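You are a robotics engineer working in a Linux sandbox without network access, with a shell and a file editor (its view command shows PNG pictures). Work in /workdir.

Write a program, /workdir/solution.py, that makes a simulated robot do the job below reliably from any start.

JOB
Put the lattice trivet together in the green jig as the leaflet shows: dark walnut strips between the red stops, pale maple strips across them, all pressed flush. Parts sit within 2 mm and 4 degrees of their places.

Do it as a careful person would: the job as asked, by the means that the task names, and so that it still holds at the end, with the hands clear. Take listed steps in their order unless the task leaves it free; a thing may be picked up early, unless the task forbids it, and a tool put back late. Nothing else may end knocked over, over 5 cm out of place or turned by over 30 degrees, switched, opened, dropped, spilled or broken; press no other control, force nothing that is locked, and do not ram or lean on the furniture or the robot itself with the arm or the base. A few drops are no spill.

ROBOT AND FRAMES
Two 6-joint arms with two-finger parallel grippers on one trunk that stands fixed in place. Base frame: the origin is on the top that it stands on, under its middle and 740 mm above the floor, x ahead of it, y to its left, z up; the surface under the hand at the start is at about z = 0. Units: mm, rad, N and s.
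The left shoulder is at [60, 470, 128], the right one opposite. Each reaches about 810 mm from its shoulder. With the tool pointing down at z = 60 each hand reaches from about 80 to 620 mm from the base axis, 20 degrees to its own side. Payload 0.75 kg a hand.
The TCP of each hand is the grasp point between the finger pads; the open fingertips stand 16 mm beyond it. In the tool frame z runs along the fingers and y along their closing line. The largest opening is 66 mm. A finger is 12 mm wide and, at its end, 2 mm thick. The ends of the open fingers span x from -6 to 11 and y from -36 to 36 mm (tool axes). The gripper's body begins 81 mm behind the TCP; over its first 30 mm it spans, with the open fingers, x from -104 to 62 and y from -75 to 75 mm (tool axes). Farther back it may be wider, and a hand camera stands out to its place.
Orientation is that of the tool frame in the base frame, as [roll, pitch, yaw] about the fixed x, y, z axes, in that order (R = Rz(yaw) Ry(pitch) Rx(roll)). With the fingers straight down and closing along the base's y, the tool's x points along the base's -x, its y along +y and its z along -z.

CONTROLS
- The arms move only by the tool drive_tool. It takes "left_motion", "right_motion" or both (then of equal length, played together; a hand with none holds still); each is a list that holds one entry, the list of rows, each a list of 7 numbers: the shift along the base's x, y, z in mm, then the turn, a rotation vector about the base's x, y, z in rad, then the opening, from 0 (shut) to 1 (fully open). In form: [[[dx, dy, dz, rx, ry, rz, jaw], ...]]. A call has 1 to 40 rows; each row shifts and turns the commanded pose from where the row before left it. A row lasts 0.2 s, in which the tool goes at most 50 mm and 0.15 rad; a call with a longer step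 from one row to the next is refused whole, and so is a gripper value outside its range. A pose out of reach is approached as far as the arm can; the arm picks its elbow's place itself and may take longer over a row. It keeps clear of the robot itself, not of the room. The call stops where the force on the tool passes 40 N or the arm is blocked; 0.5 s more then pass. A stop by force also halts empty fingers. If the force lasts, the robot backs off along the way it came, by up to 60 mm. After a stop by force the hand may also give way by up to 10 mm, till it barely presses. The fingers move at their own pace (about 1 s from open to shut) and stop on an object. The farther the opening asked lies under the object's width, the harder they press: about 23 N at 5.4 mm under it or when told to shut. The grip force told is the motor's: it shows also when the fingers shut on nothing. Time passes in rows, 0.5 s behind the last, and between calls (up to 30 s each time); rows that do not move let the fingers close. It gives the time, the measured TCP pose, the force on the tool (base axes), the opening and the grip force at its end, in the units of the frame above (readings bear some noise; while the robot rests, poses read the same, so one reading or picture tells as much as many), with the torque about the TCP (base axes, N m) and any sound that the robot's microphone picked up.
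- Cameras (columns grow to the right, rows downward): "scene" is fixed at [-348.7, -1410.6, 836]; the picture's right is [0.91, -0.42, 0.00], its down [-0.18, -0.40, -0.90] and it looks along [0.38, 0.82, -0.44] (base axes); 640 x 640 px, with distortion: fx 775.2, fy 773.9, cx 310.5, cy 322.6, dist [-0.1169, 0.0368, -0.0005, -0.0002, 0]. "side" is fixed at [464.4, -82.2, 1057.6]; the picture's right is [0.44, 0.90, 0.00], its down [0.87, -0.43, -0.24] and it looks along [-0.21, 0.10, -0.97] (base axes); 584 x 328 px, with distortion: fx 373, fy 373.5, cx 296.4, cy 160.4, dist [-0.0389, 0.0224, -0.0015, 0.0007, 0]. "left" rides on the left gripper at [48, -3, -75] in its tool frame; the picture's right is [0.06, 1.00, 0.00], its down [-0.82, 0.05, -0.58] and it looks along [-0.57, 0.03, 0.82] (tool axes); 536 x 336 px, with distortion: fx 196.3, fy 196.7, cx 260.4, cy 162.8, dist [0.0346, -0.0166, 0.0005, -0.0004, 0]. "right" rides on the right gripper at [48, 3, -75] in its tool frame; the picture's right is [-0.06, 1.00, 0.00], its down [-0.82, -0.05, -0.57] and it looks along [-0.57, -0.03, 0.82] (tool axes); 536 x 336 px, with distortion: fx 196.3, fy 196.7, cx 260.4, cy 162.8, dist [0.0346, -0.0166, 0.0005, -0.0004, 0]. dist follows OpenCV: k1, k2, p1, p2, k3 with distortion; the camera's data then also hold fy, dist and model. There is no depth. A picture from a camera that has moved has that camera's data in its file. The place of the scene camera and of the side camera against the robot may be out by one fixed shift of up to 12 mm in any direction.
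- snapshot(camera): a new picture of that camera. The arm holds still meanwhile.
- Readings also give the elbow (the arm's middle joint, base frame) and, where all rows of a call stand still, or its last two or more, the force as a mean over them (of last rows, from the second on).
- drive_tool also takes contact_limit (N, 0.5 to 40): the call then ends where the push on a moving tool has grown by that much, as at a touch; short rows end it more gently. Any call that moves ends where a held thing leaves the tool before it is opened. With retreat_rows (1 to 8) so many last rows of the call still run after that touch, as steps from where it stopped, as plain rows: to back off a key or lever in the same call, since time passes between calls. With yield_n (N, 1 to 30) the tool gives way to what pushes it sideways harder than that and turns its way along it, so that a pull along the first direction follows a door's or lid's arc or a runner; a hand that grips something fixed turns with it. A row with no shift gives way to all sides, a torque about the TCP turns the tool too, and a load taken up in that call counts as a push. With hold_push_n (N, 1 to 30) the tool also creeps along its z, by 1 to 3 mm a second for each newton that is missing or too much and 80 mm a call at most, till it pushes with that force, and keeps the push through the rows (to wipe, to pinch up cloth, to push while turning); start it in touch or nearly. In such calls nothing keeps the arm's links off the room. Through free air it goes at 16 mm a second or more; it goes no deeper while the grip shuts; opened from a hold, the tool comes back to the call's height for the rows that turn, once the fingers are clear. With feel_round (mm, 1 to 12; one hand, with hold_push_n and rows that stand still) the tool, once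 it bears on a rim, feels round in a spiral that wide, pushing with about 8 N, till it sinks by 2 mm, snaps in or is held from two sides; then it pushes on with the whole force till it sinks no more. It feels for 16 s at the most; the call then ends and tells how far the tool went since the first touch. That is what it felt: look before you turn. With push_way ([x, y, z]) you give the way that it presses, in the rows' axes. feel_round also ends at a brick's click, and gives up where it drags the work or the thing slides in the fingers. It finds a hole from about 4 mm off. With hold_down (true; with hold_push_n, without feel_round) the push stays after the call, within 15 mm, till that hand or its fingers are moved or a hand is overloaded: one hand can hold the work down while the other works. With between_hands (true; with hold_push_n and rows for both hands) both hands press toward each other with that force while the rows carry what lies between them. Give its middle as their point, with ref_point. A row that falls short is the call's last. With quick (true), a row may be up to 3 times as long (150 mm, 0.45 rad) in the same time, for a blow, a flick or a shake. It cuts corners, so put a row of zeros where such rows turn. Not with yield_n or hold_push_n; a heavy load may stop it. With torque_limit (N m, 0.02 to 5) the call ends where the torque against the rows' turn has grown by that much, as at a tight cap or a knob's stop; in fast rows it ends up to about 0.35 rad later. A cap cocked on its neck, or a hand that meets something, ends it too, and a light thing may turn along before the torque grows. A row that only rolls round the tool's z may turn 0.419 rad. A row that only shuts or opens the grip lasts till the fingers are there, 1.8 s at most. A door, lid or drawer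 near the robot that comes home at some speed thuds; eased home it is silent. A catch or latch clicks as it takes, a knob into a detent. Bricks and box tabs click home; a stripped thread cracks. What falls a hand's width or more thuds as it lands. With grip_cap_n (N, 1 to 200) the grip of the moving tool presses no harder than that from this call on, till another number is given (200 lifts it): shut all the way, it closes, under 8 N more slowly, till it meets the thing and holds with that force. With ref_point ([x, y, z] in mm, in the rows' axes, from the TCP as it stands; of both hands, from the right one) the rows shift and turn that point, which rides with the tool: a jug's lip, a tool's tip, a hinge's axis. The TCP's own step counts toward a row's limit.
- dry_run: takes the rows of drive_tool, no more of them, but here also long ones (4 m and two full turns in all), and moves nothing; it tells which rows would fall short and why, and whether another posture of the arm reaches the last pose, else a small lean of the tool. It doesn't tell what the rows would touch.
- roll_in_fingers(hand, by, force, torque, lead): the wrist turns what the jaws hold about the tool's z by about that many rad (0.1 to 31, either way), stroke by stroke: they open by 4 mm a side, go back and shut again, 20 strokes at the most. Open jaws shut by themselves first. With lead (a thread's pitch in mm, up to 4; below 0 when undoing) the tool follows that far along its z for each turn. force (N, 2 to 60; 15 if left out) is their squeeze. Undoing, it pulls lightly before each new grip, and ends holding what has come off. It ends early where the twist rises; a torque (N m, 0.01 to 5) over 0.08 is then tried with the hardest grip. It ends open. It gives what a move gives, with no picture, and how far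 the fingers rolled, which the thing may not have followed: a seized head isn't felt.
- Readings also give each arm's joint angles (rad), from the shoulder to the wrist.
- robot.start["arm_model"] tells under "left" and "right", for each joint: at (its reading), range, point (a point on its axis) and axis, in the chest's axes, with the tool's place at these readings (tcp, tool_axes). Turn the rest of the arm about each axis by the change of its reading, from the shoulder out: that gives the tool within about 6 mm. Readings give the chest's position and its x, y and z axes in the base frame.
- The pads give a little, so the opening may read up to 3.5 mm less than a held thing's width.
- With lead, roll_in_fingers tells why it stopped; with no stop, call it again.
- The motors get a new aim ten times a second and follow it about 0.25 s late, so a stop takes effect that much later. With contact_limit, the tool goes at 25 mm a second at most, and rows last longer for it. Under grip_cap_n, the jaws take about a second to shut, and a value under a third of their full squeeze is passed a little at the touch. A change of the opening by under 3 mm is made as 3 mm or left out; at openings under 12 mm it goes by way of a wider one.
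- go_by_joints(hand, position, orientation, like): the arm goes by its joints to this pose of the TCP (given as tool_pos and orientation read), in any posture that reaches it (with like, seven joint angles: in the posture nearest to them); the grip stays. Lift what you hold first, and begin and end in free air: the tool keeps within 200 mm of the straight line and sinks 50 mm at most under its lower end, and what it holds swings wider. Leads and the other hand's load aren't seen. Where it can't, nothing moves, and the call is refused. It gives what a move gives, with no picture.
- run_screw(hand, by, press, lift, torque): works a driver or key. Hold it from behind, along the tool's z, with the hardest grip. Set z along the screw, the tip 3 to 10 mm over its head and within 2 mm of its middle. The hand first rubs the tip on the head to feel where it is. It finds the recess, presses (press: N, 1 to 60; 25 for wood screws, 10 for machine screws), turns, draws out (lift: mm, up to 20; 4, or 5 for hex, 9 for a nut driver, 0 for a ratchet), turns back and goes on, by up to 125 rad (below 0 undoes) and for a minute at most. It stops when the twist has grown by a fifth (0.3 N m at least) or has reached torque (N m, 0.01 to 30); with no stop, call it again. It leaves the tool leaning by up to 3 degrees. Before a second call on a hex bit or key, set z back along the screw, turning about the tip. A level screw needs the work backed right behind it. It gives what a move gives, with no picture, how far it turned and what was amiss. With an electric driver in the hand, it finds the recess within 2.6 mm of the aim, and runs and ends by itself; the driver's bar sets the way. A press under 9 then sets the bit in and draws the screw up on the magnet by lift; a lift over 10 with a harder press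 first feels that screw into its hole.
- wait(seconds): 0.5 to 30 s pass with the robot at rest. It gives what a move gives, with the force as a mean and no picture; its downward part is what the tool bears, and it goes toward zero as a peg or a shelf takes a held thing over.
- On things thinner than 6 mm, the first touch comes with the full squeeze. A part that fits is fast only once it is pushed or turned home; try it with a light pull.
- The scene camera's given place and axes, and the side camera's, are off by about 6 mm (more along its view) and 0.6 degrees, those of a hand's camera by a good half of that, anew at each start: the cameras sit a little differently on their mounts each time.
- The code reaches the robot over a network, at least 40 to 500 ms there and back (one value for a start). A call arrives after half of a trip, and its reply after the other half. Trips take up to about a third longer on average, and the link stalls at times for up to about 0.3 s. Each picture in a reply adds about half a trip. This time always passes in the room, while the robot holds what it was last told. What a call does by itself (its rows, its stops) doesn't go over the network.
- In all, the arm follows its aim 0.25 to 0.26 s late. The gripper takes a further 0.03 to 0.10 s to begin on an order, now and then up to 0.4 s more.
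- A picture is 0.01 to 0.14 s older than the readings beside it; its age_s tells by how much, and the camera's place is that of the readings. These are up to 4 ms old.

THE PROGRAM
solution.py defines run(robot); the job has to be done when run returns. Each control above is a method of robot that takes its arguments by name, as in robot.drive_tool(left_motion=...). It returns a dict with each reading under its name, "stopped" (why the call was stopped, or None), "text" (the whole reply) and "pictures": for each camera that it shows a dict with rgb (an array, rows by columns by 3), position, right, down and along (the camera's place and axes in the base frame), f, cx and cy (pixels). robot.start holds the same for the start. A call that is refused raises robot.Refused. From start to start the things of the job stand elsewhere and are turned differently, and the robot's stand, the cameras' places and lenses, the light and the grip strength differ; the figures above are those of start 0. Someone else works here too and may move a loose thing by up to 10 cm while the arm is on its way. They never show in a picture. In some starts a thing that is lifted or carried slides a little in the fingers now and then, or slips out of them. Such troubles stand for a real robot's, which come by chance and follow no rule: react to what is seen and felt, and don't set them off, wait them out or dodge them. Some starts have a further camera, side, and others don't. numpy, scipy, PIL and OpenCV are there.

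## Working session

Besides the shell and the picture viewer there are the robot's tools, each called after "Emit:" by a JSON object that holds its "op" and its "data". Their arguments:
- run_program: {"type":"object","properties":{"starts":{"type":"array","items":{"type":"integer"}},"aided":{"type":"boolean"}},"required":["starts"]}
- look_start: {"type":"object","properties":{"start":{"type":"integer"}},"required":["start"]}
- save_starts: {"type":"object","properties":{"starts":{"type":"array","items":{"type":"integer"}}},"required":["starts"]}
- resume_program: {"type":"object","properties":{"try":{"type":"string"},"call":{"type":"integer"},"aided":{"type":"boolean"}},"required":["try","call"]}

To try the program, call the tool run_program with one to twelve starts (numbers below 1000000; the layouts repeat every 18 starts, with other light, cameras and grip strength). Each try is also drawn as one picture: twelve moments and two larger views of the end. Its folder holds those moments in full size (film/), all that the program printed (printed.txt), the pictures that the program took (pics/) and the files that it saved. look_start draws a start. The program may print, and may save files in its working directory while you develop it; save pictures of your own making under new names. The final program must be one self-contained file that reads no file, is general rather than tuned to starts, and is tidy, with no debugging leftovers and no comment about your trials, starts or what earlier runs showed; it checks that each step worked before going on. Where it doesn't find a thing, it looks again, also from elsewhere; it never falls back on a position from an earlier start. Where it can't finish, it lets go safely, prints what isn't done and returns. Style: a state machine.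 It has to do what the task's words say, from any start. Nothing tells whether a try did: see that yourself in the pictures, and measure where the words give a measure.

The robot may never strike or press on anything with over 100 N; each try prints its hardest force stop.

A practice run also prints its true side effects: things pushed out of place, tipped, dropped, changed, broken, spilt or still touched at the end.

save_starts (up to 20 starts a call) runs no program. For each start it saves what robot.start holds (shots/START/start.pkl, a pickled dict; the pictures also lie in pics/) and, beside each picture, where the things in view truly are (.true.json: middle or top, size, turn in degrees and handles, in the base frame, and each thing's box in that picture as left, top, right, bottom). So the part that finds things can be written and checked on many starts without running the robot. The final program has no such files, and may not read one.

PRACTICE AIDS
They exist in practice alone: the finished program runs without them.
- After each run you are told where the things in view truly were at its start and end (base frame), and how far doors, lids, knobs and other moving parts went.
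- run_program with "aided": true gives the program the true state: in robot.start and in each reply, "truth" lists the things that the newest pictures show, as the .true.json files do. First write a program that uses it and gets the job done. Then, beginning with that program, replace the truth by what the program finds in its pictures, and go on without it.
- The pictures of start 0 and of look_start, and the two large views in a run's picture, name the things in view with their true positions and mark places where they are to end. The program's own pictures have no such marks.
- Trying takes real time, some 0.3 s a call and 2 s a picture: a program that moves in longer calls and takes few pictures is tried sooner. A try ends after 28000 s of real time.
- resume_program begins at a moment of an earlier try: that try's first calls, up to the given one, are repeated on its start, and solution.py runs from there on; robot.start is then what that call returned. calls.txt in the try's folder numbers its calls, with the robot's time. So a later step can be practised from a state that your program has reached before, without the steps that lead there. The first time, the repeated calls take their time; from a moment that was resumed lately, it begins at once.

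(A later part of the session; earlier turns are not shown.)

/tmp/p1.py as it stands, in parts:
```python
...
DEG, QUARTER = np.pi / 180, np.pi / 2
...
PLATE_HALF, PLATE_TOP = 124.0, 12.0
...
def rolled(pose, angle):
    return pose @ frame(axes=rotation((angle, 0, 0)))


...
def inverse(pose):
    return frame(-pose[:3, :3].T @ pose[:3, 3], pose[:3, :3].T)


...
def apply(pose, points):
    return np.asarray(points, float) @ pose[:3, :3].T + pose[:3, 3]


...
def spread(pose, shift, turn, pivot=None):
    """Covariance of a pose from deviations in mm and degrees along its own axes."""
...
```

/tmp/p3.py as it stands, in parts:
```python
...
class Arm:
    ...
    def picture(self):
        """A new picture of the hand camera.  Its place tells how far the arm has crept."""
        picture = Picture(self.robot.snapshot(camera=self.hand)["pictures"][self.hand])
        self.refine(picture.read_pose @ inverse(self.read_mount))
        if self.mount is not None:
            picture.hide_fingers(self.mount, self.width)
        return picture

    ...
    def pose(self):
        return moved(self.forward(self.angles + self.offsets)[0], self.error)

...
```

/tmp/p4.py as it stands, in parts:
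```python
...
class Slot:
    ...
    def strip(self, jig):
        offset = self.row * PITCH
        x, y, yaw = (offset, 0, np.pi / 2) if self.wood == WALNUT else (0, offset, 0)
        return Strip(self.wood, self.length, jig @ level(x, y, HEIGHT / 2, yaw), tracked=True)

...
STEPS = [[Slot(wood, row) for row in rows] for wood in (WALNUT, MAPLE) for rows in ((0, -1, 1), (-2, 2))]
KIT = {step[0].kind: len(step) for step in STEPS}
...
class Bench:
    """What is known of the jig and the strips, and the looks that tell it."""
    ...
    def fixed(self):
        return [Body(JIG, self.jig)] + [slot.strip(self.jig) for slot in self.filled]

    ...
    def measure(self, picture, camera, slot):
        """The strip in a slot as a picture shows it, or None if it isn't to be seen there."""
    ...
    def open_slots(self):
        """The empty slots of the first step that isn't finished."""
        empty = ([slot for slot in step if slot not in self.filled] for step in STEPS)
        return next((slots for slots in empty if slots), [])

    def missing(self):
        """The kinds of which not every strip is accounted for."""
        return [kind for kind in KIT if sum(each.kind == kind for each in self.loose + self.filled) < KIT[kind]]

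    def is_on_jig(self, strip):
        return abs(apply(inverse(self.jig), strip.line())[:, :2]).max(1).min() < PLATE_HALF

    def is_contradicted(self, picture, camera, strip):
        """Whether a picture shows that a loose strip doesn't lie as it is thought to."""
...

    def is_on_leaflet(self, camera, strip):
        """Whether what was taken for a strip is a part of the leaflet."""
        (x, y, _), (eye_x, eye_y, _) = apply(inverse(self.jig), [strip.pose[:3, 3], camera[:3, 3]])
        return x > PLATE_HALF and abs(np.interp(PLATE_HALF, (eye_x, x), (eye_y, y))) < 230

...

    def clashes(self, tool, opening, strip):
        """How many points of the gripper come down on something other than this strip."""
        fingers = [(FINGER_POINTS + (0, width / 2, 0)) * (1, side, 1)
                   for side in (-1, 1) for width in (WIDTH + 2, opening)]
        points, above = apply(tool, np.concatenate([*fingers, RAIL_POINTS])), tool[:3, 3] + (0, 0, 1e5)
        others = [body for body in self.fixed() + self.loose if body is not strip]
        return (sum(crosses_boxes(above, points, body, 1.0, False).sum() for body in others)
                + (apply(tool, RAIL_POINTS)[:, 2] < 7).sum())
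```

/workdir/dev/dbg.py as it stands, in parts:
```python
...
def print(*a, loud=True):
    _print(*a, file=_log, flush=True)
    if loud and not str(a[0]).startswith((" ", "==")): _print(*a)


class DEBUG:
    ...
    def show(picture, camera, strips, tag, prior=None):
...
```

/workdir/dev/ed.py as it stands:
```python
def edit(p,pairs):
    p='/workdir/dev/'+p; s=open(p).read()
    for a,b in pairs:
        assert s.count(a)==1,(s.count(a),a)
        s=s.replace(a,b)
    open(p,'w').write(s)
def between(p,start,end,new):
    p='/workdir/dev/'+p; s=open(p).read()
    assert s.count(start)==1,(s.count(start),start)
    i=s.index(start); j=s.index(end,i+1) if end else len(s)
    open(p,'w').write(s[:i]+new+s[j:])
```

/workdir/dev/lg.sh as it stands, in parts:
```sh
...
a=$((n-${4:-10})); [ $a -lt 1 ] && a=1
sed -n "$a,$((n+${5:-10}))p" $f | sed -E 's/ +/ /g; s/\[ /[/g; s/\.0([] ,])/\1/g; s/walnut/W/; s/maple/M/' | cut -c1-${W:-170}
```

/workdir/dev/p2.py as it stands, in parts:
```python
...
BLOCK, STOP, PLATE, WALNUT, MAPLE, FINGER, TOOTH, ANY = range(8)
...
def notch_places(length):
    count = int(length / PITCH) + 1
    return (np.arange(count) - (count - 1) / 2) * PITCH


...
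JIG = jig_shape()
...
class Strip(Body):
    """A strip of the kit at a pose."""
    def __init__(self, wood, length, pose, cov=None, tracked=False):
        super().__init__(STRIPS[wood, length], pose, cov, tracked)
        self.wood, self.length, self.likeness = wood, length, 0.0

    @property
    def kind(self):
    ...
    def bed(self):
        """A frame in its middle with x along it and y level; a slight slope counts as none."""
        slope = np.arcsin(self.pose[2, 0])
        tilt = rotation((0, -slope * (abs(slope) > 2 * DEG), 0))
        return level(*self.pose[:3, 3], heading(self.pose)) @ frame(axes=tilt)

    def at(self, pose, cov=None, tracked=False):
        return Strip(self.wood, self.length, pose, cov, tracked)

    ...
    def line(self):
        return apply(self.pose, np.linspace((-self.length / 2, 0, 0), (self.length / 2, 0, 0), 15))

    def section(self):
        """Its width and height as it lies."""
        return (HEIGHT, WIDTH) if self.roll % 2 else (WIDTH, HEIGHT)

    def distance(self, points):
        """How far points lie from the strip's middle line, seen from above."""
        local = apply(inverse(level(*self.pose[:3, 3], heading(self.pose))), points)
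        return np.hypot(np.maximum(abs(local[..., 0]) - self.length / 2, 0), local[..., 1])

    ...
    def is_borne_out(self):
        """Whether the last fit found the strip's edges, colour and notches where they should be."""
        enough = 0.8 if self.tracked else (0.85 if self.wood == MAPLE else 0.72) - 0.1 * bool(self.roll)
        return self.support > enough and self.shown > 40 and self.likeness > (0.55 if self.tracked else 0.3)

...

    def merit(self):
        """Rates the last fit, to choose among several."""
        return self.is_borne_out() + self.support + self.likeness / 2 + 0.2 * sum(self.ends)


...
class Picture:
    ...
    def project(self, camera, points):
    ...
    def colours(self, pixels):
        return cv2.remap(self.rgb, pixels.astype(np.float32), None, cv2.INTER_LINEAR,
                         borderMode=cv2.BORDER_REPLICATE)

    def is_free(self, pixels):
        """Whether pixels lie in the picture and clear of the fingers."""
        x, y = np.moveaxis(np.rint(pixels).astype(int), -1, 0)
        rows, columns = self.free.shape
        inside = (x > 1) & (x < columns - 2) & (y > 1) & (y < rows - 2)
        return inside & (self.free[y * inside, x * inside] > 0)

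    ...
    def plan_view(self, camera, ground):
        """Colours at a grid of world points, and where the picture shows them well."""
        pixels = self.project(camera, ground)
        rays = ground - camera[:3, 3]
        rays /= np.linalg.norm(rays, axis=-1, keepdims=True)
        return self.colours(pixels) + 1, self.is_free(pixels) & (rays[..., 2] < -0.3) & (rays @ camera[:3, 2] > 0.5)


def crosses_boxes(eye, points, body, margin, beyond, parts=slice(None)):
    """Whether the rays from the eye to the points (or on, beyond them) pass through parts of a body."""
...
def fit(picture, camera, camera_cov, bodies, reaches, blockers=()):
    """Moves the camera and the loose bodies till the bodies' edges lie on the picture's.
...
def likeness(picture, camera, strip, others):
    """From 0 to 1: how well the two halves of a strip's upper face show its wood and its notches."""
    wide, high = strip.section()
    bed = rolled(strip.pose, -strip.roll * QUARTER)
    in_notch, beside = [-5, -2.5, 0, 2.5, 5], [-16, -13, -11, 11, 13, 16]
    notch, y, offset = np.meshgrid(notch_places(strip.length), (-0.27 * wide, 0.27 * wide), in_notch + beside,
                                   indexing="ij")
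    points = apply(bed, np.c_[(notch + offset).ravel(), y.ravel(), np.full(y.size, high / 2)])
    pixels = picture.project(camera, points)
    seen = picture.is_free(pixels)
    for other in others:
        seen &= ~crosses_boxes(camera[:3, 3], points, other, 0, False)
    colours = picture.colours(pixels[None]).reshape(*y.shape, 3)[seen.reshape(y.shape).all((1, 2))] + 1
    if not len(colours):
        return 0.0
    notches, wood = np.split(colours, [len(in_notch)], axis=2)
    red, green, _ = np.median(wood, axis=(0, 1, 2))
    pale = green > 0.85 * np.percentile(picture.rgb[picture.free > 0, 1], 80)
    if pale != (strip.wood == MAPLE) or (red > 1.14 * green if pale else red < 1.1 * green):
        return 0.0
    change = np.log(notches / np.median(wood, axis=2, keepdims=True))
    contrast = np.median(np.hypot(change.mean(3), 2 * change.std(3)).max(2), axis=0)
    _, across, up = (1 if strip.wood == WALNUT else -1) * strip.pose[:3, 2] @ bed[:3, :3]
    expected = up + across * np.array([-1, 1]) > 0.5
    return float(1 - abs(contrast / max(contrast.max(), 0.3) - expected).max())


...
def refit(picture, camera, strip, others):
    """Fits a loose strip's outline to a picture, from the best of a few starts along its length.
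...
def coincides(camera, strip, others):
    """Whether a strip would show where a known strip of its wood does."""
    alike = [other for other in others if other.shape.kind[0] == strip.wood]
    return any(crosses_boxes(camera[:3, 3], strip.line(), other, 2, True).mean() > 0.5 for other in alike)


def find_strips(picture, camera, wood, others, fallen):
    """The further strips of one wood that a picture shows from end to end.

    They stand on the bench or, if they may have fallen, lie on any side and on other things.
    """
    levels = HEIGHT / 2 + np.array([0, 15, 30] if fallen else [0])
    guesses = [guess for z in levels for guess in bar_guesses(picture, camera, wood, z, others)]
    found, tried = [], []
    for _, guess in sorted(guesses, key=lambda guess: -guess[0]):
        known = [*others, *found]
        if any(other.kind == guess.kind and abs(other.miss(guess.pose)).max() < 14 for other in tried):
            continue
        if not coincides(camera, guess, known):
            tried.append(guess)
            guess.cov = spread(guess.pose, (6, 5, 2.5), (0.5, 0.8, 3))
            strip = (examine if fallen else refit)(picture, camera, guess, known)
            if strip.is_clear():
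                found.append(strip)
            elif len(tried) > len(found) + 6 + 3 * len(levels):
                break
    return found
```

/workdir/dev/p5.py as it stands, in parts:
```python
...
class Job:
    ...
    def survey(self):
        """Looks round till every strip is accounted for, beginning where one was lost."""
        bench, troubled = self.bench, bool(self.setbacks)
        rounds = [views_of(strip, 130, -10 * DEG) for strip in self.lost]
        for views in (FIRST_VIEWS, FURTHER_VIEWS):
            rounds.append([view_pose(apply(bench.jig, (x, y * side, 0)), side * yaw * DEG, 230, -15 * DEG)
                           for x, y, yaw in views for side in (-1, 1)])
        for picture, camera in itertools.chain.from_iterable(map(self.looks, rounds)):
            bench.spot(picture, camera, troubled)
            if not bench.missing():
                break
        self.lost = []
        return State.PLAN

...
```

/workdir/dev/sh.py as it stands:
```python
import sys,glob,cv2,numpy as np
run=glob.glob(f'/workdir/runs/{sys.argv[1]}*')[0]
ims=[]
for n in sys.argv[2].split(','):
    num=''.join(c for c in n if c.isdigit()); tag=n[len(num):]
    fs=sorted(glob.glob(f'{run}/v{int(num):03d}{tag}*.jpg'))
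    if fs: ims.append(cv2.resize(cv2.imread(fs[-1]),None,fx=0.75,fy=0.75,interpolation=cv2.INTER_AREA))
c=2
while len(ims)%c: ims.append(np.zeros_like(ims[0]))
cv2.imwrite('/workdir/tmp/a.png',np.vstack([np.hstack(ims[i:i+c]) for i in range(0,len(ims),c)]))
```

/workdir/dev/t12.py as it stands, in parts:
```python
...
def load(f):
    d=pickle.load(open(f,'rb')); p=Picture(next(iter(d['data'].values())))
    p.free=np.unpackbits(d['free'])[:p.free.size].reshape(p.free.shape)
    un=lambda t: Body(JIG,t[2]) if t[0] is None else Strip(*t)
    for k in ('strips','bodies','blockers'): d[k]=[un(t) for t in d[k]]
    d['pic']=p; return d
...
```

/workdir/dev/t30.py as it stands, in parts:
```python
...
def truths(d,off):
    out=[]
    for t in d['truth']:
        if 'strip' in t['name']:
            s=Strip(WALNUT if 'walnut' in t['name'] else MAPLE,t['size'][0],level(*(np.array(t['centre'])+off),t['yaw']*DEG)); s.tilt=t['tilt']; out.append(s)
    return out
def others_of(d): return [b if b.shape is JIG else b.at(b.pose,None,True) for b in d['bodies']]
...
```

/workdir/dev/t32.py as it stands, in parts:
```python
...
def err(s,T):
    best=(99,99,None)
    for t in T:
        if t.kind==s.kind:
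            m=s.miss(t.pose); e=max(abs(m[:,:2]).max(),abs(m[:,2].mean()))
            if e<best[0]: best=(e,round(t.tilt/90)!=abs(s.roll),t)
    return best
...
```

```bash
cd /workdir; grep -v "^      look" runs/022_start34/log.txt | grep -v "hover\|pushed\|level\|pressed\|over\|inhand\|held\|slot3\|check" | sed -E 's/ +/ /g; s/\[ /[/g; s/\.0([] ,])/\1/g; s/walnut/W/; s/maple/M/' | cut -c1-170 | sed -n 10,110p
```

```text
== SURVEY t=46.5 pic=8
 spot M 208 [348. -291.5 7.6] 0.8 sup 1 176 roll 0 like 0.95 [1, 1] truth 208 [348, -288, 9] 1 tilt 0 [0, 18]
 spot M 124 [302.1 -340. 7.6] -2 sup 1 108 roll 0 like 0.97 [1, 1] truth 124 [303, -336, 9] -2 tilt 0 [0, 18]
 spot M 124 [481.8 -549.1 7.8] 5.7 sup 1 108 roll 0 like 0.94 [1, 1] truth 124 [486, -545, 9] 7 tilt 0 [0, 18]
 spot M 208 [346.1 -437.2 7.1] 10.5 sup 1 176 roll 0 like 0.91 [1, 1] truth 208 [348, -434, 9] 11 tilt 0 [0, 18]
 spot M 208 [472.6 -386.4 8.7] 0.7 sup 1 176 roll 0 like 0.95 [1, 1] truth 208 [475, -381, 9] 2 tilt 0 [0, 18]
 spot W 124 [289.5 251.4 7.8] 14.4 sup 1 125 roll 0 like 0.85 [1, 1] truth 124 [284, 255, 9] 15 tilt 0 [0, 18]
 spot W 208 [361.2 180.4 7.5] -4 sup 0.99 194 roll 0 like 0.46 [1, 1] truth 208 [355, 185, 9] -3 tilt 0 [0, 18]
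 spot W 208 [384.8 127.9 7.1] 2.5 sup 0.99 198 roll 0 like 0.96 [1, 1] truth 208 [380, 133, 9] 3 tilt 0 [0, 18]
 spot W 124 [297.2 83.7 7.1] 1.1 sup 1 125 roll 0 like 0.98 [1, 1] truth 124 [292, 87, 9] 2 tilt 0 [0, 18]
 spot W 124 [269.9 26.5 7.9] 7.9 sup 0.72 127 roll 0 like 0.57 [1, 1] truth 208 [317, 37, 9] 8 tilt 0 [0, 18]
== PLAN t=173.3 pic=32
 move left 7.6 long W strip in row -1 [384.8 127.9 7.1] 2.5 [331. -123.8 21. ] -90.7 [-65.8 0. 13.5] roll 0 way [[9, 252], [-42, 240], [-42, 0]]
== GRIP t=173.3 pic=32
 grip W 208 [383. 128. 9.4] 2.9 sup 0.87 198 roll 0 like 0.86 [1, 1] truth 208 [380, 133, 9] 3 tilt 0 [0, 18]
 grip [383. 128. 9.4] [47.2 5.3 -69.5 -0.4 0.2 -0. ]
 grip W 208 [384.2 126.8 9.5] 2.9 sup 0.88 175 roll 0 like 0.91 [1, 1] truth 208 [380, 133, 9] 3 tilt 0 [0, 18]
 grip [384.2 126.8 9.5] [9.4 1.2 -20.9 0.2 0.4 0.1]
 width 13.1 [0. 0.1 1.2 -0.1 0. 0.2]
== CARRY t=186.9 pic=34
== SEAT t=198.9 pic=35
 down 3 [0.2 0.3 -1. 0.2 -0.7 -0. ] F [-1.4 1.7 6.9]
== PRESS t=216 pic=37
== CHECK t=235.1 pic=38
== PLAN t=237.4 pic=39
 move left 10 None [361.2 180.4 7.5] -4 [135.1 58.5 9. ] -90.7 [-60. 0. 13.5] roll 0 way [[-15, 305], [-240, 180]]
== GRIP t=242.6 pic=39
 grip W 208 [360.3 182.2 8.4] -3.9 sup 0.98 198 roll 0 like 0.88 [1, 1] truth 208 [355, 185, 9] -3 tilt 0 [0, 18]
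 grip [360.3 182.2 8.4] [18.4 -0.2 -73.8 -0.4 -0. -0.4]
 grip W 208 [360.5 182.4 9. ] -3.9 sup 0.94 198 roll 0 like 0.7 [1, 1] truth 208 [355, 185, 9] -3 tilt 0 [0, 18]
 grip [360.5 182.4 9. ] [-0.6 0.9 -23.5 -0.2 -0.1 -0.4]
 width 13.1 [-0.2 0.3 1.1 -0. 0. 0.2]
== CARRY t=252.4 pic=41
== SET_ASIDE t=259.8 pic=41
== PLAN t=269 pic=41
 move right 6.3 long W strip in row +0 [135.1 58.5 9. ] 89.3 [373. -124.3 21. ] 89.3 [-65.8 0. 13.5] roll 0 way [[-240, 180], [-240, 240], [0, 240], [0, 0]]
== GRIP t=275.1 pic=41
 grip W 208 [135.2 56.2 8.7] 89.1 sup 0.95 198 roll 0 like 0.99 [1, 1] truth 208 [130, 58, 9] -90 tilt 0 [0, 18]
 grip [135.2 56.2 8.7] [0.2 46.3 -62.8 0.6 -0.4 -0.5]
 grip W 208 [135.2 56.4 8.1] 88.9 sup 0.99 176 roll 0 like 0.76 [1, 1] truth 208 [130, 58, 9] -90 tilt 0 [0, 18]
 grip [135.2 56.4 8.1] [0.2 9.3 -23. 0.1 0. 0.2]
 width 13.1 [0.8 -1.2 -0.3 -0. 0. -0.4]
== CARRY t=286.9 pic=43
== SEAT t=298.1 pic=44
 down 3 [0. 0.2 -0.2 0. 0.8 1.1] F [0.9 3.6 2.6]
== PRESS t=310.4 pic=46
== CHECK t=323.1 pic=47
== PLAN t=325.6 pic=48
No strip for the next slot is in sight and in reach.
== SURVEY t=325.6 pic=48
 spot W 208 [333.7 -137.8 39.9] -88.8 sup 0.81 97 roll 0 like 0.59 [1, 1] truth 208 [329, -120, 21] -90 tilt 0 [12, 30]
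 spot W 208 [352.7 -276.8 17.9] 0.5 sup 0.92 125 roll 2 like 0.67 [1, 1] truth 208 [371, -120, 21] -90 tilt 0 [12, 30]
== PLAN t=330.1 pic=49
 move right 2.7 long W strip in row +1 [333.7 -137.8 39.9] 91.2 [415. -124.8 21. ] 89.3 [-60. 0. 13.5] roll 0 way [[-39, -14], [-39, -240], [42, -240], [42, 0]]
== GRIP t=330.1 pic=49
 grip W 208 [332.1 -134.5 37. ] 89.2 sup 0.83 88 roll 0 like 0.86 [0, 1] truth 208 [329, -120, 21] -90 tilt 0 [12, 30]
 grip [332.1 -134.5 37. ] [-3.8 28.4 -81.5 1.9 -0.5 -1.7]
 grip W 208 [330.1 -131.8 27.3] 88.4 sup 0.71 42 roll 0 like 0.93 [0, 1] truth 208 [329, -120, 21] -90 tilt 0 [12, 30]
The strip no longer lies as it did.
== SURVEY t=346.1 pic=51
== PLAN t=349.1 pic=52
 move right 35.8 None [352.7 -276.8 17.9] 0.5 [213. -122.4 11.3] 89.3 [-60. 0. 15.5] roll 2 way [[-19, -153], [-19, -240], [-160, -240], [-160, 0]]
== GRIP t=349.1 pic=52
 grip W 208 [351.4 -291.8 9.3] 0.5 sup 1 134 roll 2 like 0 [0, 0] truth 208 [371, -120, 21] -90 tilt 0 [12, 30]
The strip no longer lies as it did.
== SURVEY t=356.5 pic=53
 spot W 124 [514.3 -372.5 7.9] -4.1 sup 0.83 86 roll 2 like 0.89 [1, 1] truth 208 [371, -120, 21] -90 tilt 0 [12, 30]
 spot W 124 [297.7 75.5 14. ] -4.6 sup 1 135 roll 0 like 0.86 [1, 1] truth 124 [292, 87, 9] 2 tilt 0 [0, 18]
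 spot W 124 [379.2 -412.6 15.7] 10.3 sup 0.81 108 roll 2 like 0.66 [1, 1] truth 208 [371, -120, 21] -90 tilt 0 [12, 30]
 spot W 208 [352.9 -279.1 22. ] 2.2 sup 0.87 142 roll -2 like 0.65 [1, 1] truth 208 [371, -120, 21] -90 tilt 0 [12, 30]
== PLAN t=434.6 pic=60
 move right 12.5 None [352.9 -279.1 22. ] 2.2 [368.8 -489.3 11.3] -0.7 [-18. 0. 15.5] roll -2 way [[-18, -155], [0, -365]]
== GRIP t=434.6 pic=60
 grip W 208 [338. -291.2 14.4] 0.7 sup 1 159 roll 2 like 0 [0, 1] truth 208 [329, -120, 21] -90 tilt 0 [12, 30]
The strip no longer lies as it did.
== SURVEY t=448.6 pic=61
 spot W 124 [477.1 -365.2 24.4] 0 sup 0.94 117 roll 2 like 0.63 [1, 1] truth 208 [371, -120, 21] -90 tilt 0 [12, 30]
 spot W 208 [352.4 -277. 18.7] 0.7 sup 0.95 129 roll 2 like 0.68 [1, 1] truth 208 [371, -120, 21] -90 tilt 0 [12, 30]
== PLAN t=528.8 pic=68
 move right 12.8 None [352.4 -277. 18.7] -179.3 [368.8 -489.3 11.3] -0.7 [-60. 0. 15.5] roll -2 way [[-19, -153], [0, -365]]
== GRIP t=528.8 pic=68
 grip W 208 [348.5 -291.2 19.1] -179.3 sup 0.95 102 roll -2 like 0 [0, 1] truth 208 [329, -120, 21] -90 tilt 0 [12, 30]
The strip no longer lies as it did.
== SURVEY t=542.3 pic=69
 spot W 124 [478.5 -365.9 23.3] 0.7 sup 0.88 119 roll 2 like 0.68 [1, 1] truth 208 [371, -120, 21] -90 tilt 0 [12, 30]
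 spot W 208 [345.6 -424.4 5. ] 11.1 sup 0.75 126 roll 0 like 0.35 [1, 1] truth 208 [329, -120, 21] -90 tilt 0 [12, 30]
== PLAN t=588.7 pic=74
 move left 57.2 None [297.7 75.5 14. ] -4.6 [315.4 81.4 9. ] -0.7 [-18. 0. 13.5] roll 0 way [[-78, 199], [-60, 205]]
== GRIP t=600.2 pic=74
 grip W 124 [296.8 83.3 8.9] 1.1 sup 0.97 126 roll 0 like 0.9 [1, 1] truth 124 [292, 87, 9] 2 tilt 0 [0, 18]
 grip [296.8 83.3 8.9] [26. 7.5 -76.9 0. 3.6 5.8]
 grip W 124 [298. 81.9 7. ] 0.8 sup 0.93 126 roll 0 like 0.97 [1, 1] truth 124 [292, 87, 9] 2 tilt 0 [0, 18]
 grip [298. 81.9 7. ] [0. 0.3 -22.5 0.3 -0.1 0.4]
 width 13.1 [-0.7 0.1 1.2 -0.3 0.3 0. ]
== CARRY t=610.9 pic=76
== SET_ASIDE t=614.5 pic=76
== PLAN t=624 pic=76
 move right 43.7 long W strip in row +1 [345.6 -424.4 5. ] 11.1 [415. -124.8 21. ] 89.3 [-60. 0. 13.5] roll 0 way [[-24, -300], [12, -240], [42, -240], [42, 0]]
== GRIP t=629.5 pic=76
 grip W 208 [346.2 -421.6 8.7] 10.5 sup 0.48 186 roll 0 like 0.31 [1, 0] truth 208 [329, -120, 21] -90 tilt 0 [12, 30]
The strip no longer lies as it did.
```

```bash
cd /workdir; grep -n "look\|spot" runs/022_start34/log.txt | sed -n 1,45p | awk '{print $2,$3,$4,$5,$6}' | paste -sd'|' | cut -c1-900; ls runs/022_start34/v0*spot* | head -3; python dev/sh.py 022_start34 12,13,14,15,49,60
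```

```text
look 9 right [(1158, 0.96)]|spot maple 208.0 [ 348.|spot maple 124.0 [ 302.1|spot maple 124.0 [ 481.8|look 10 right [(438, 0.98)]|spot maple 208.0 [ 346.1|spot maple 208.0 [ 472.6|look 11 right [(260, 0.98)]|look 12 left [(233, 0.98)]|spot walnut 124.0 [289.5 251.4|look 13 left [(520, 0.98)]|spot walnut 208.0 [361.2 180.4|spot walnut 208.0 [384.8 127.9|spot walnut 124.0 [297.2 83.7|spot walnut 124.0 [269.9 26.5|look 14 left [(1158, 0.96)]|look 15 left [(621, 0.98)]|look 16 left [] err|look 17 left [(293, 0.98)]|look 18 left [(132, 0.96)]|look 19 right [(1095, 0.98)]|look 20 right [(617, 0.98)]|look 21 right [] err|look 22 right [(1053, 0.98)]|look 23 right [(1106, 0.97)]|look 24 right [(735, 0.98)]|look 25 right [(254, 0.98)]|look 26 right [(143, 0.97)]|look 27 right [(1050, 0.98)]|look 28 right [(1052, 0.98)]|look 29 right [(696, 0.98)]|look 30 right [(945, 0.98)]|look 31 left [(1091, 0
runs/022_start34/v009spot.jpg
runs/022_start34/v010spot.jpg
runs/022_start34/v011spot.jpg
```

View /workdir/tmp/a.png

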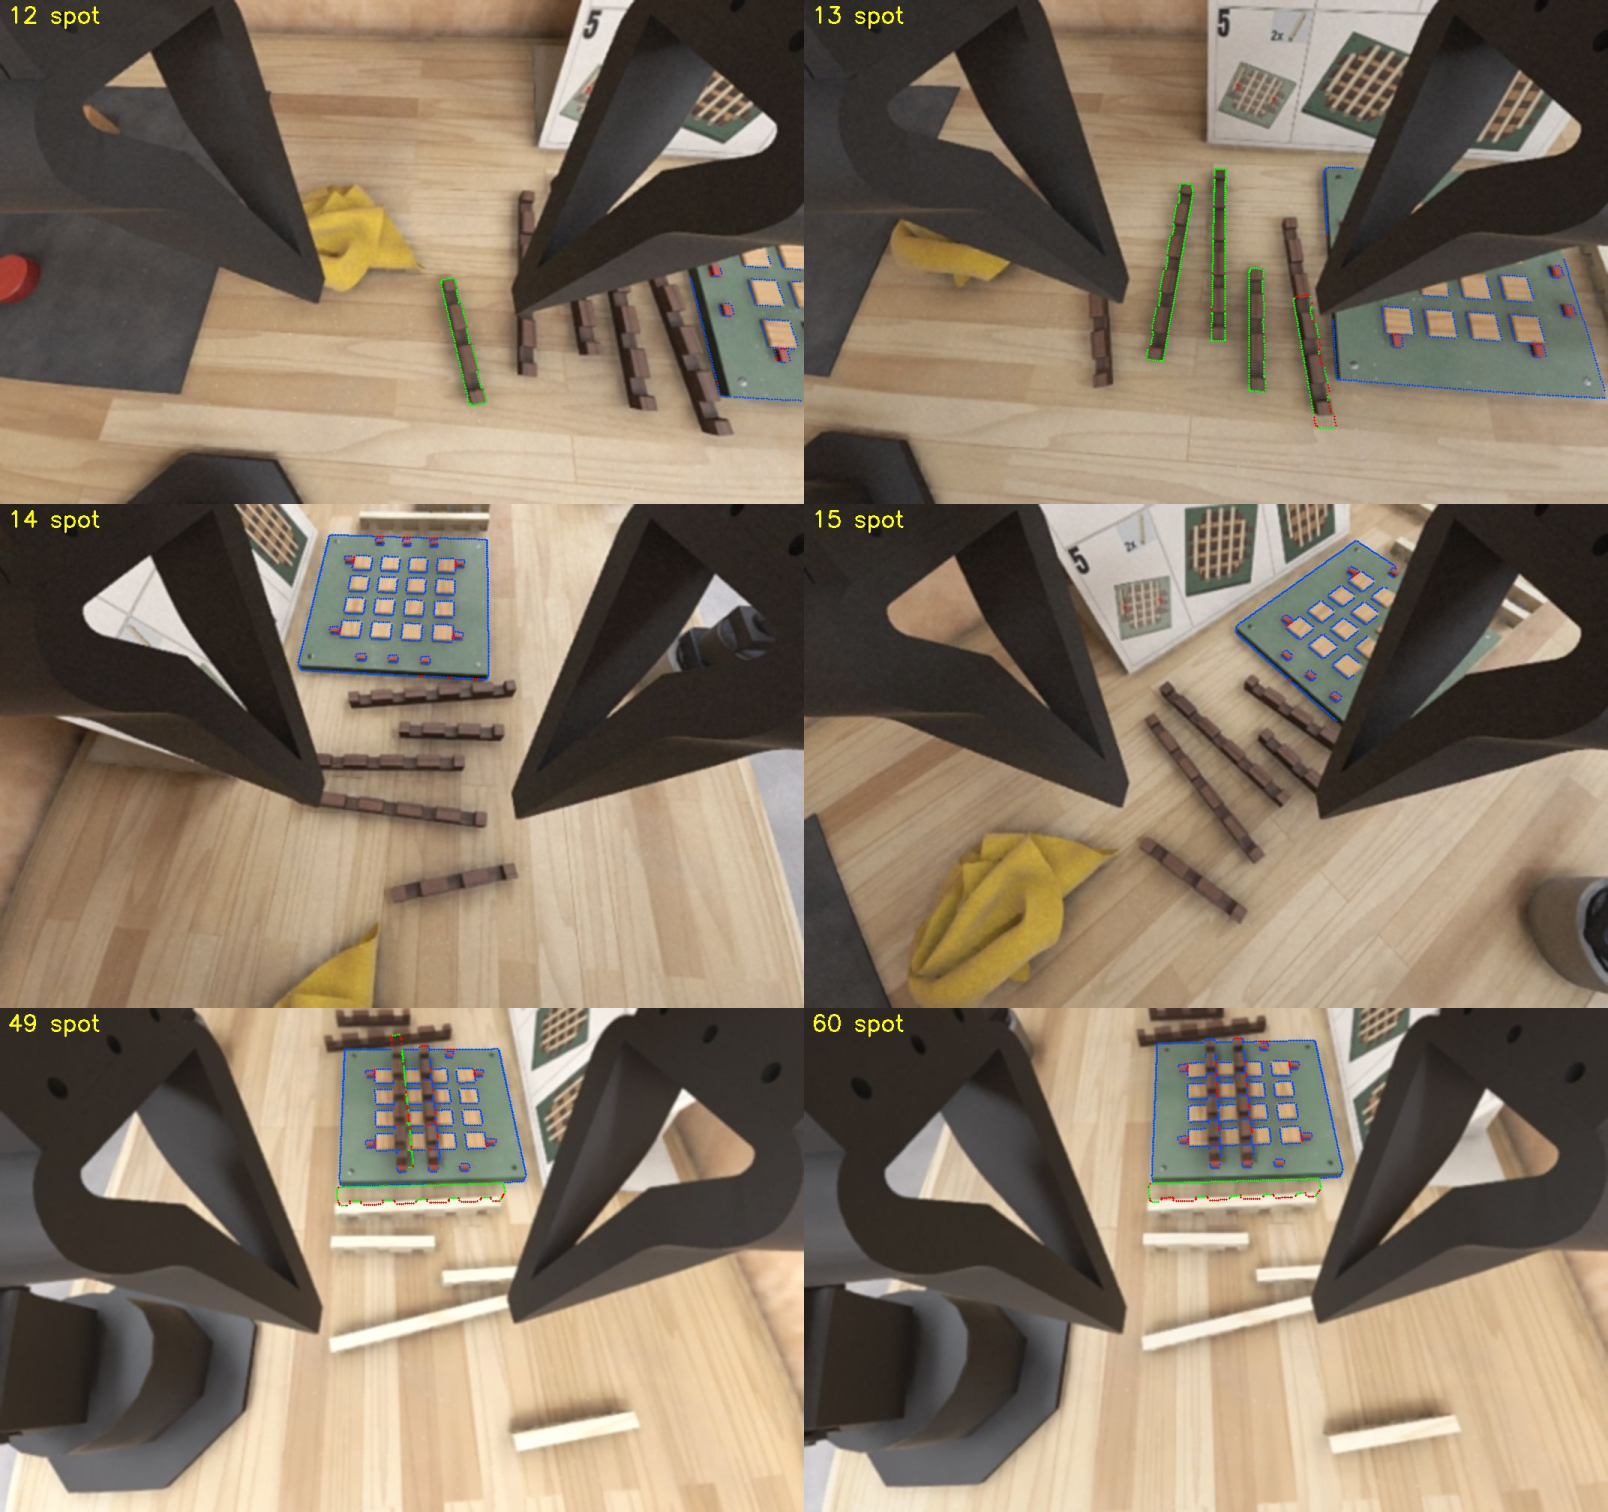

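```bash
cd /workdir/dev; export OMP_NUM_THREADS=1; cat > t38.py <<'EOF'
__name__='x'; exec(open('/workdir/dev/t32.py').read().split("if sys.argv[1:]==['b']")[0])
def col(P,C,strip,others):
    wide, high = strip.section(); bed = rolled(strip.pose, -strip.roll * QUARTER)
    notch, y, offset = np.meshgrid(notch_places(strip.length), (-0.27 * wide, 0.27 * wide), [-16, -13, -11, 11, 13, 16], indexing="ij")
    points = apply(bed, np.c_[(notch + offset).ravel(), y.ravel(), np.full(y.size, high / 2)])
    px=P.project(C,points); seen=P.is_free(px)
    for o in others: seen&=~crosses_boxes(C[:3,3],points,o,0,False)
    if seen.sum()<12: return None
    c=np.median(P.colours(px[None])[0][seen],0)+1
    ref=np.percentile(P.rgb[P.free>0],80,axis=0)
    return c,ref
def two(f):
    d=load(f); P,C=d['pic'],d['camera']; T=truths(d,(0,0,0)); out=[]
    for s in d['strips']:
        O=[b for b in others_of(d)+d['blockers'] if b.shape is JIG or np.linalg.norm(b.pose[:3,3]-s.pose[:3,3])>12]
        r=col(P,C,s,O)
        near=min([t.distance(s.line()).max() for t in T if t.wood==s.wood] or [99])
        if r: out.append((f[14:],s.wood,s.roll,near,*r[0],*r[1]))
    return out
__name__='__main__'
import multiprocessing as mp
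two.__module__='__main__'; sys.modules['__main__'].two=two
fs=sorted(glob.glob('/workdir/runs/01[4-9]*/d*.pkl')+glob.glob('/workdir/runs/02*/d*.pkl'))
fs=[f for f in fs if 'held' not in f]
with mp.Pool(2) as p: R=sum(p.map(two,fs,8),[])
pickle.dump(R,open('/workdir/tmp/C.pkl','wb'))
q=[0,1,10,50,90,99,100]
for w in (3,4):
  for name,sel in (('true',lambda r:r[3]<10),('false',lambda r:r[3]>40)):
    A=np.array([r[4:] for r in R if r[1]==w and sel(r)])
    if not len(A): continue
    print(w,name,len(A)); print('  g/ref',np.percentile(A[:,1]/A[:,4],q)); print('  r/g',np.percentile(A[:,0]/A[:,1],q)); print('  b/g',np.percentile(A[:,2]/A[:,1],q)); print('  rb/g2',np.percentile(A[:,0]*A[:,2]/A[:,1]**2,q))
EOF
time python t38.py
```

```text
3 true 849
  g/ref [0.32 0.37 0.41 0.48 0.58 0.69 0.86]
  r/g [1.12 1.16 1.2  1.3  1.36 1.39 1.42]
  b/g [0.78 0.79 0.82 0.85 0.93 0.97 0.99]
  rb/g2 [0.92 1.04 1.08 1.11 1.14 1.17 1.18]
3 false 147
  g/ref [0.24 0.38 0.52 0.68 0.79 1.22 1.23]
  r/g [0.84 0.85 0.88 0.93 1.19 1.25 1.27]
  b/g [0.71 0.72 0.79 0.86 0.9  0.94 0.96]
  rb/g2 [0.73 0.74 0.77 0.81 0.96 1.08 1.11]
4 true 787
  g/ref [0.92 0.99 1.06 1.15 1.22 1.28 1.33]
  r/g [1.   1.   1.   1.03 1.06 1.1  1.14]
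  b/g [0.84 0.86 0.89 0.92 0.97 0.99 1.  ]
  rb/g2 [0.9  0.91 0.93 0.95 0.98 0.99 1.  ]
4 false 29
  g/ref [0.4  0.4  0.41 0.62 1.15 1.19 1.2 ]
  r/g [0.87 0.88 0.92 1.11 1.3  1.33 1.33]
  b/g [0.78 0.79 0.83 0.88 0.93 0.95 0.96]
  rb/g2 [0.77 0.78 0.83 0.97 1.11 1.12 1.13]
real	0m9.340s
user	0m13.520s
sys	0m3.381s
```

```bash
cd /workdir/dev; python - <<'EOF'
import pickle,numpy as np
np.set_printoptions(precision=2,suppress=True)
R=pickle.load(open('/workdir/tmp/C.pkl','rb')); q=[0,1,10,50,90,99,100]
m=lambda c:c[0]*c[2]/c[1]**2
for w in (3,4):
  for name,sel in (('true',lambda r:r[3]<10),('false',lambda r:r[3]>40)):
    A=np.array([r[4:] for r in R if r[1]==w and sel(r)]).T
    print(w,name,np.percentile(m(A[:3])/m(A[3:]),q),'ref',np.percentile(m(A[3:]),q),'rg',np.percentile(A[0]/A[1]/(A[3]/A[4]),q))
for r in R:
    if r[1]==3 and r[3]<10 and (m(r[4:7])/m(r[7:])<1.08 or m(r[4:7])<1.03): print(r[0],r[2],round(r[3]),np.round(r[4:]),round(m(r[4:7]),2),round(m(r[7:]),2))
print()
for r in R:
    if r[1]==3 and r[3]>40 and '022' in r[0][:3] and 'spot' in r[0]: print(r[0],r[2],round(m(r[4:7]),2),round(m(r[4:7])/m(r[7:]),2),round(r[5]/r[8],2),end=' | ')
EOF
```

```text
3 true [0.96 1.06 1.13 1.17 1.2  1.23 1.25] ref [0.89 0.91 0.93 0.95 0.97 1.01 1.04] rg [0.98 1.04 1.09 1.16 1.2  1.24 1.26]
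3 false [0.75 0.77 0.8  0.85 1.01 1.12 1.17] ref [0.92 0.92 0.93 0.95 0.98 1.01 1.03] rg [0.75 0.75 0.78 0.84 1.08 1.12 1.17]
4 true [0.88 0.91 0.97 1.   1.02 1.06 1.08] ref [0.9  0.92 0.93 0.95 0.98 1.02 1.05] rg [0.87 0.88 0.9  0.93 0.97 0.99 1.04]
4 false [0.8  0.81 0.87 1.   1.14 1.17 1.17] ref [0.92 0.92 0.94 0.96 0.99 0.99 0.99] rg [0.78 0.79 0.81 0.99 1.16 1.17 1.17]
014_start29/d071slot3+0.pkl 0 10 [193. 171. 138. 217. 199. 175.] 0.92 0.96
014_start41/d014grip.pkl 0 7 [116.  90.  73. 198. 168. 141.] 1.05 0.99
015_start20/d176grip.pkl -2 9 [112. 100.  89. 226. 198. 166.] 1.0 0.95
016_start41/d071grip.pkl 0 7 [111.  86.  69. 193. 163. 135.] 1.03 0.98
019_start41/d080grip.pkl 0 7 [119.  93.  75. 203. 172. 145.] 1.02 0.99
020_start41/d033grip.pkl 0 7 [126.  95.  77. 208. 176. 148.] 1.06 0.99
021_start39/d081spot.pkl 1 5 [140. 115. 101. 232. 210. 195.] 1.08 1.02
021_start39/d109spot.pkl 0 5 [147. 122. 110. 220. 199. 185.] 1.09 1.03
021_start39/d117grip.pkl 0 7 [113.  94.  77. 210. 184. 152.] 0.98 0.94
021_start39/d140spot.pkl 0 5 [154. 127. 116. 231. 209. 195.] 1.11 1.03
021_start39/d160grip.pkl 0 8 [116.  95.  78. 215. 193. 165.] 0.99 0.95
022_start21/d046slot3+1.pkl 0 5 [136. 105.  88. 225. 190. 168.] 1.09 1.04

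022_start34/d049spot.pkl 2 0.92 0.98 0.76 | 022_start34/d054spot.pkl 2 0.91 0.94 0.4 | 022_start34/d057spot.pkl 2 0.96 1.02 0.5 | 022_start34/d060spot.pkl -2 0.93 0.99 0.75 | 022_start34/d062spot.pkl 2 0.9 0.92 0.41 | 022_start34/d068spot.pkl 2 0.93 0.99 0.75 | 022_start34/d072spot.pkl 2 0.9 0.92 0.42 | 022_start34/d074spot.pkl 0 0.95 1.01 0.56 | 022_start34/d085spot.pkl 2 0.92 0.98 0.77 | 022_start34/d089spot.pkl 2 0.9 0.93 0.42 | 022_start34/d091spot.pkl 0 0.94 1.0 0.55 | 022_start34/d096spot.pkl 0 0.94 0.99 0.57 | 022_start34/d096spot.pkl 2 0.93 0.98 0.55 | 
```

```bash
cd /workdir/dev; export OMP_NUM_THREADS=1; cat > /tmp/e.py <<'EOF'
exec(open('/workdir/dev/ed.py').read())
edit('p2.py',[('''    red, green, _ = np.median(wood, axis=(0, 1, 2))
    pale = green > 0.85 * np.percentile(picture.rgb[picture.free > 0, 1], 80)
    if pale != (strip.wood == MAPLE) or (red > 1.14 * green if pale else red < 1.1 * green):
        return 0.0
''','''    # Against the lit bench, maple is as bright and no redder; walnut is dark and, unlike a shadow, purplish.
    red, green, blue = np.median(wood, axis=(0, 1, 2)) / np.percentile(picture.rgb[picture.free > 0], 80, axis=0)
    if not (green > 0.87 and red < 1.05 * green if strip.wood == MAPLE else green < 0.8 and red * blue > 1.04 * green ** 2):
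        return 0.0
'''),
('''        self.wood, self.length, self.likeness = wood, length, 0.0
''','''        self.wood, self.length, self.likeness = wood, length, 0.0
        self.seen_from = None       # the camera's pose, if a search has found it
'''),
('''    def merit(self):''','''    def is_sure(self):
        """False for a strip that a search has found by a poor fit."""
        return self.seen_from is None or self.support + self.likeness / 2 > 1.3

    def merit(self):'''),
('''        known = [*others, *found]
''','''        known = [*others, *filter(Strip.is_sure, found)]
'''),
('''                found.append(strip)
''','''                strip.seen_from = camera
                found.append(strip)
''')])
between('p4.py','    def missing(self):','    def is_on_jig(','''    def lacks(self, kind, sure=True):
        """Whether not every strip of a kind is accounted for; with sure, by a fit that leaves no doubt."""
        loose = [strip for strip in self.loose if strip.is_sure() or not sure]
        return sum(each.kind == kind for each in loose + self.filled) < KIT[kind]

''')
between('p4.py','    def is_on_leaflet(','    def clashes(','''    def is_on_leaflet(self, strip):
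        """Whether what was taken for a strip is a part of the leaflet."""
        (x, y, _), (eye_x, eye_y, _) = apply(inverse(self.jig), [strip.pose[:3, 3], strip.seen_from[:3, 3]])
        return x > PLATE_HALF and abs(np.interp(PLATE_HALF, (eye_x, x), (eye_y, y))) < 230

    def spot(self, picture, camera, fallen):
        """Brings the list of loose strips up to date by a picture; looks for fallen ones too, if asked."""
        strips = [strip for strip in self.loose if not self.is_contradicted(picture, camera, strip)]
        before = list(strips)  #DBG
        self.loose, rivals = list(filter(Strip.is_sure, strips)), [strip for strip in strips if not strip.is_sure()]
        for slot in self.open_slots() if fallen else ():
            strip = self.measure(picture, camera, slot) if self.lacks(slot.kind) else None
            if strip and not coincides(camera, strip, self.loose):
                self.loose.append(strip.at(strip.pose))
        for wood in {wood for wood, _ in filter(self.lacks, KIT)}:
            rivals += find_strips(picture, camera, wood, self.fixed() + self.loose, fallen)
        for strip in sorted(rivals, key=Strip.merit, reverse=True):
            wanted = strip.is_sure() or self.lacks(strip.kind, sure=False)
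            if wanted and not self.is_on_leaflet(strip) and not coincides(strip.seen_from, strip, self.fixed() + self.loose):
                self.loose.append(strip)
        DEBUG.show(picture, camera, [s for s in self.loose if s not in before], "spot")  #DBG

''')
edit('p5.py',[('if not bench.missing():','if not any(map(bench.lacks, KIT)):')])
EOF
python /tmp/e.py; grep -n "missing" p*.py
cat > t39.py <<'EOF'
# replay a survey offline: python t39.py RUN first last fallen
__name__='x'; exec(open('/workdir/dev/t32.py').read().split("if sys.argv[1:]==['b']")[0])
def replay(run,a,b,fallen,keep=False):
    B=Bench([])
    for i,f in enumerate(f for f in sorted(glob.glob(f'/workdir/runs/{run}/d*spot.pkl')) if a<=int(f.split('/d')[-1][:3])<=b):
        d=load(f); B.jig=d['bodies'][0].pose; T=truths(d,(0,0,0))
        B.filled=[sl for st in STEPS for sl in st if any(x.shape is sl.strip(B.jig).shape and abs(x.pose-sl.strip(B.jig).pose).max()<3 for x in d['bodies'])]
        if i==0 and keep: B.loose=d['blockers']
        old=list(B.loose); B.spot(d['pic'],d['camera'],fallen)
        print(f[-11:-8],'-',sum(s not in B.loose for s in old),'+',[(s.wood,int(s.length),s.roll,round(s.support,2),round(s.likeness,2),round(err(s,T)[0])) for s in B.loose if s not in old])
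        if not any(map(B.lacks,KIT)): print('all'); break
if len(sys.argv)>3: replay(sys.argv[1],int(sys.argv[2]),int(sys.argv[3]),int(sys.argv[4]),len(sys.argv)>5)
EOF
python t39.py 022_start34 9 32 0; python t39.py 022_start34 9 32 1;  python t39.py 022_start34 49 68 1
```

```text
009 - 0 + [(4, 124, 0, 1.0, 0.97, 4), (4, 208, 0, 1.0, 0.95, 4), (4, 124, 0, 1.0, 0.94, 5)]
010 - 0 + [(4, 208, 0, 1.0, 0.95, 8), (4, 208, 0, 1.0, 0.91, 4)]
011 - 0 + []
012 - 0 + [(3, 124, 0, 1.0, 0.85, 5)]
013 - 0 + [(3, 124, 0, 1.0, 0.98, 5), (3, 208, 0, 0.99, 0.96, 6), (3, 208, 0, 0.99, 0.48, 6)]
014 - 0 + [(3, 208, 0, 0.91, 0.76, 6)]
015 - 1 + [(3, 208, 0, 1.0, 0.83, 6)]
016 - 0 + []
017 - 0 + []
018 - 0 + []
019 - 0 + []
020 - 0 + []
021 - 0 + []
022 - 0 + []
023 - 1 + []
024 - 1 + []
025 - 0 + []
026 - 0 + []
027 - 0 + []
028 - 0 + []
029 - 0 + []
030 - 1 + [(3, 208, 0, 1.0, 0.92, 6)]
031 - 0 + [(3, 124, 0, 1.0, 0.6, 6)]
032 - 0 + [(3, 208, 0, 1.0, 0.86, 7)]
all
009 - 0 + [(4, 124, 0, 1.0, 0.97, 3), (4, 208, 0, 1.0, 0.95, 4), (4, 124, 0, 1.0, 0.94, 5)]
010 - 0 + [(4, 208, 0, 1.0, 0.95, 8), (4, 208, 0, 1.0, 0.91, 4)]
011 - 0 + []
012 - 0 + [(3, 124, 0, 1.0, 0.85, 6)]
013 - 0 + [(3, 124, 0, 1.0, 1.0, 5), (3, 208, 0, 1.0, 0.95, 6), (3, 208, 0, 1.0, 0.66, 7), (3, 208, 0, 0.89, 0.8, 17)]
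014 - 1 + [(3, 208, 0, 0.91, 0.81, 7)]
all
049 - 0 + [(4, 124, 0, 1.0, 0.97, 3), (4, 124, 0, 1.0, 0.94, 5), (4, 208, 0, 0.98, 0.97, 3)]
052 - 0 + [(3, 208, 0, 1.0, 0.59, 5)]
054 - 0 + [(4, 208, 0, 0.96, 0.92, 51)]
055 - 1 + [(3, 124, 0, 1.0, 0.85, 19), (3, 208, 0, 1.0, 0.8, 5)]
056 - 0 + []
057 - 0 + [(4, 208, 0, 1.0, 0.93, 4)]
058 - 1 + [(4, 208, 0, 1.0, 0.94, 8)]
059 - 0 + []
060 - 0 + []
062 - 0 + []
063 - 0 + []
064 - 0 + []
065 - 0 + []
066 - 0 + []
067 - 0 + []
068 - 0 + []
```

```bash
cd /workdir/dev; export OMP_NUM_THREADS=1; cat > t40.py <<'EOF'
__name__='x'; exec(open('/workdir/dev/t32.py').read().split("if sys.argv[1:]==['b']")[0])
def two(f):
    d=load(f); P,C=d['pic'],d['camera']; T=truths(d,(0,0,0)); out=[]; L=d['blockers']; O=others_of(d)+L
    for s in L:
        e=err(s,T)
        _,shown=P.plan_view(C,s.line()[None])
        if shown.mean()<0.7: continue
        g=refit(P,C,s.at(s.pose,spread(s.bed(),5,(2,1.5,2))),[o for o in O if o is not s])
        out.append((f[14:-8],s.wood,e[0]<11 and not e[1],shown.all(),np.linalg.norm(s.pose[:3,3]-C[:3,3]),g.shown,g.support,g.likeness,g.is_borne_out(),e[0]))
    return out
__name__='__main__'
import multiprocessing as mp
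two.__module__='__main__'; sys.modules['__main__'].two=two
fs=sorted(glob.glob('/workdir/runs/02[012]*/d*spot.pkl'))
with mp.Pool(2) as p: R=sum(p.map(two,fs,4),[])
pickle.dump(R,open('/workdir/tmp/K.pkl','wb'))
for good in (True,False):
    S=[r for r in R if r[2]==good and r[5]>60]; print(good,len(S))
    for r in S:
        c=r[6]<0.45 or r[3] and not r[8]
        if c==good: print('  ',r[0],r[1],int(r[3]),round(r[4]),r[5],round(r[6],2),round(r[7],2),round(r[9]),end=' |')
    print()
EOF
time python t40.py 2>&1 | cut -c1-5000
```

```text
True 475
   020_start22/d014 3 1 334 127 1.0 0.26 2 |   021_start39/d067 3 1 570 112 1.0 0.3 6 |   021_start39/d073 3 1 563 116 1.0 0.29 5 |   021_start39/d113 3 1 350 227 0.75 0.99 4 |   021_start39/d114 3 1 340 200 0.76 0.99 4 |   021_start39/d130 3 1 566 117 1.0 0.25 5 |   022_start34/d024 3 1 557 130 1.0 0.0 5 |   022_start34/d049 3 1 665 106 1.0 0.0 5 |   022_start34/d063 3 1 598 94 1.0 0.0 5 |
False 52
   021_start39/d091 3 0 227 68 0.88 0.77 16 |   021_start39/d092 3 0 295 122 1.0 0.03 5 |   021_start39/d093 3 0 234 103 0.89 0.65 16 |   021_start39/d099 3 1 456 101 1.0 0.72 15 |   021_start39/d107 3 1 336 74 1.0 0.89 15 |   021_start39/d151 3 0 286 71 0.47 0.0 15 |   022_start21/d025 3 1 218 147 0.84 1.0 70 |   022_start34/d014 3 1 392 128 0.8 0.48 66 |   022_start34/d017 3 1 342 105 0.93 0.39 66 |   022_start34/d022 3 1 431 132 0.93 0.67 66 |   022_start34/d023 3 1 517 127 0.93 0.82 66 |   022_start34/d024 3 1 398 127 0.94 0.76 66 |   022_start34/d025 3 0 508 94 1.0 0.5 66 |   022_start34/d027 3 1 366 130 0.92 0.58 66 |   022_start34/d028 3 1 354 128 0.93 0.44 66 |   022_start34/d029 3 1 334 119 0.92 0.62 66 |   022_start34/d030 3 1 332 125 0.94 0.97 66 |   022_start34/d031 3 1 335 127 0.72 0.61 66 |   022_start34/d032 3 1 339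 125 0.75 0.67 66 |   022_start34/d049 3 1 617 105 0.91 0.73 66 |   022_start34/d052 3 1 336 134 0.94 0.56 66 |   022_start34/d055 3 1 406 128 0.93 0.74 66 |   022_start34/d058 3 1 508 125 0.91 0.72 66 |   022_start34/d060 3 1 612 105 0.92 0.86 66 |   022_start34/d063 3 1 410 127 0.93 0.71 66 |   022_start34/d063 3 1 442 136 1.0 0.84 19 |   022_start34/d066 3 1 508 125 0.91 0.56 66 |   022_start34/d068 3 1 612 104 0.89 0.83 66 |   022_start34/d071 3 1 409 128 0.93 0.85 66 |   022_start34/d071 3 1 440 136 1.0 0.77 19 |   022_start34/d074 3 1 508 130 0.89 0.64 66 |   022_start34/d079 3 1 530 92 0.9 0.74 69 |   022_start34/d081 3 0 333 134 0.94 0.52 69 |   022_start34/d085 3 1 615 103 0.89 0.84 69 |   022_start34/d088 3 1 409 128 0.93 0.83 69 |   022_start34/d091 3 1 507 130 0.89 0.63 69 |   022_start34/d094 3 1 530 93 0.9 0.78 69 |   022_start34/d096 3 1 507 113 0.9 0.74 69 |
real	0m16.312s
user	0m31.166s
sys	0m0.585s
```

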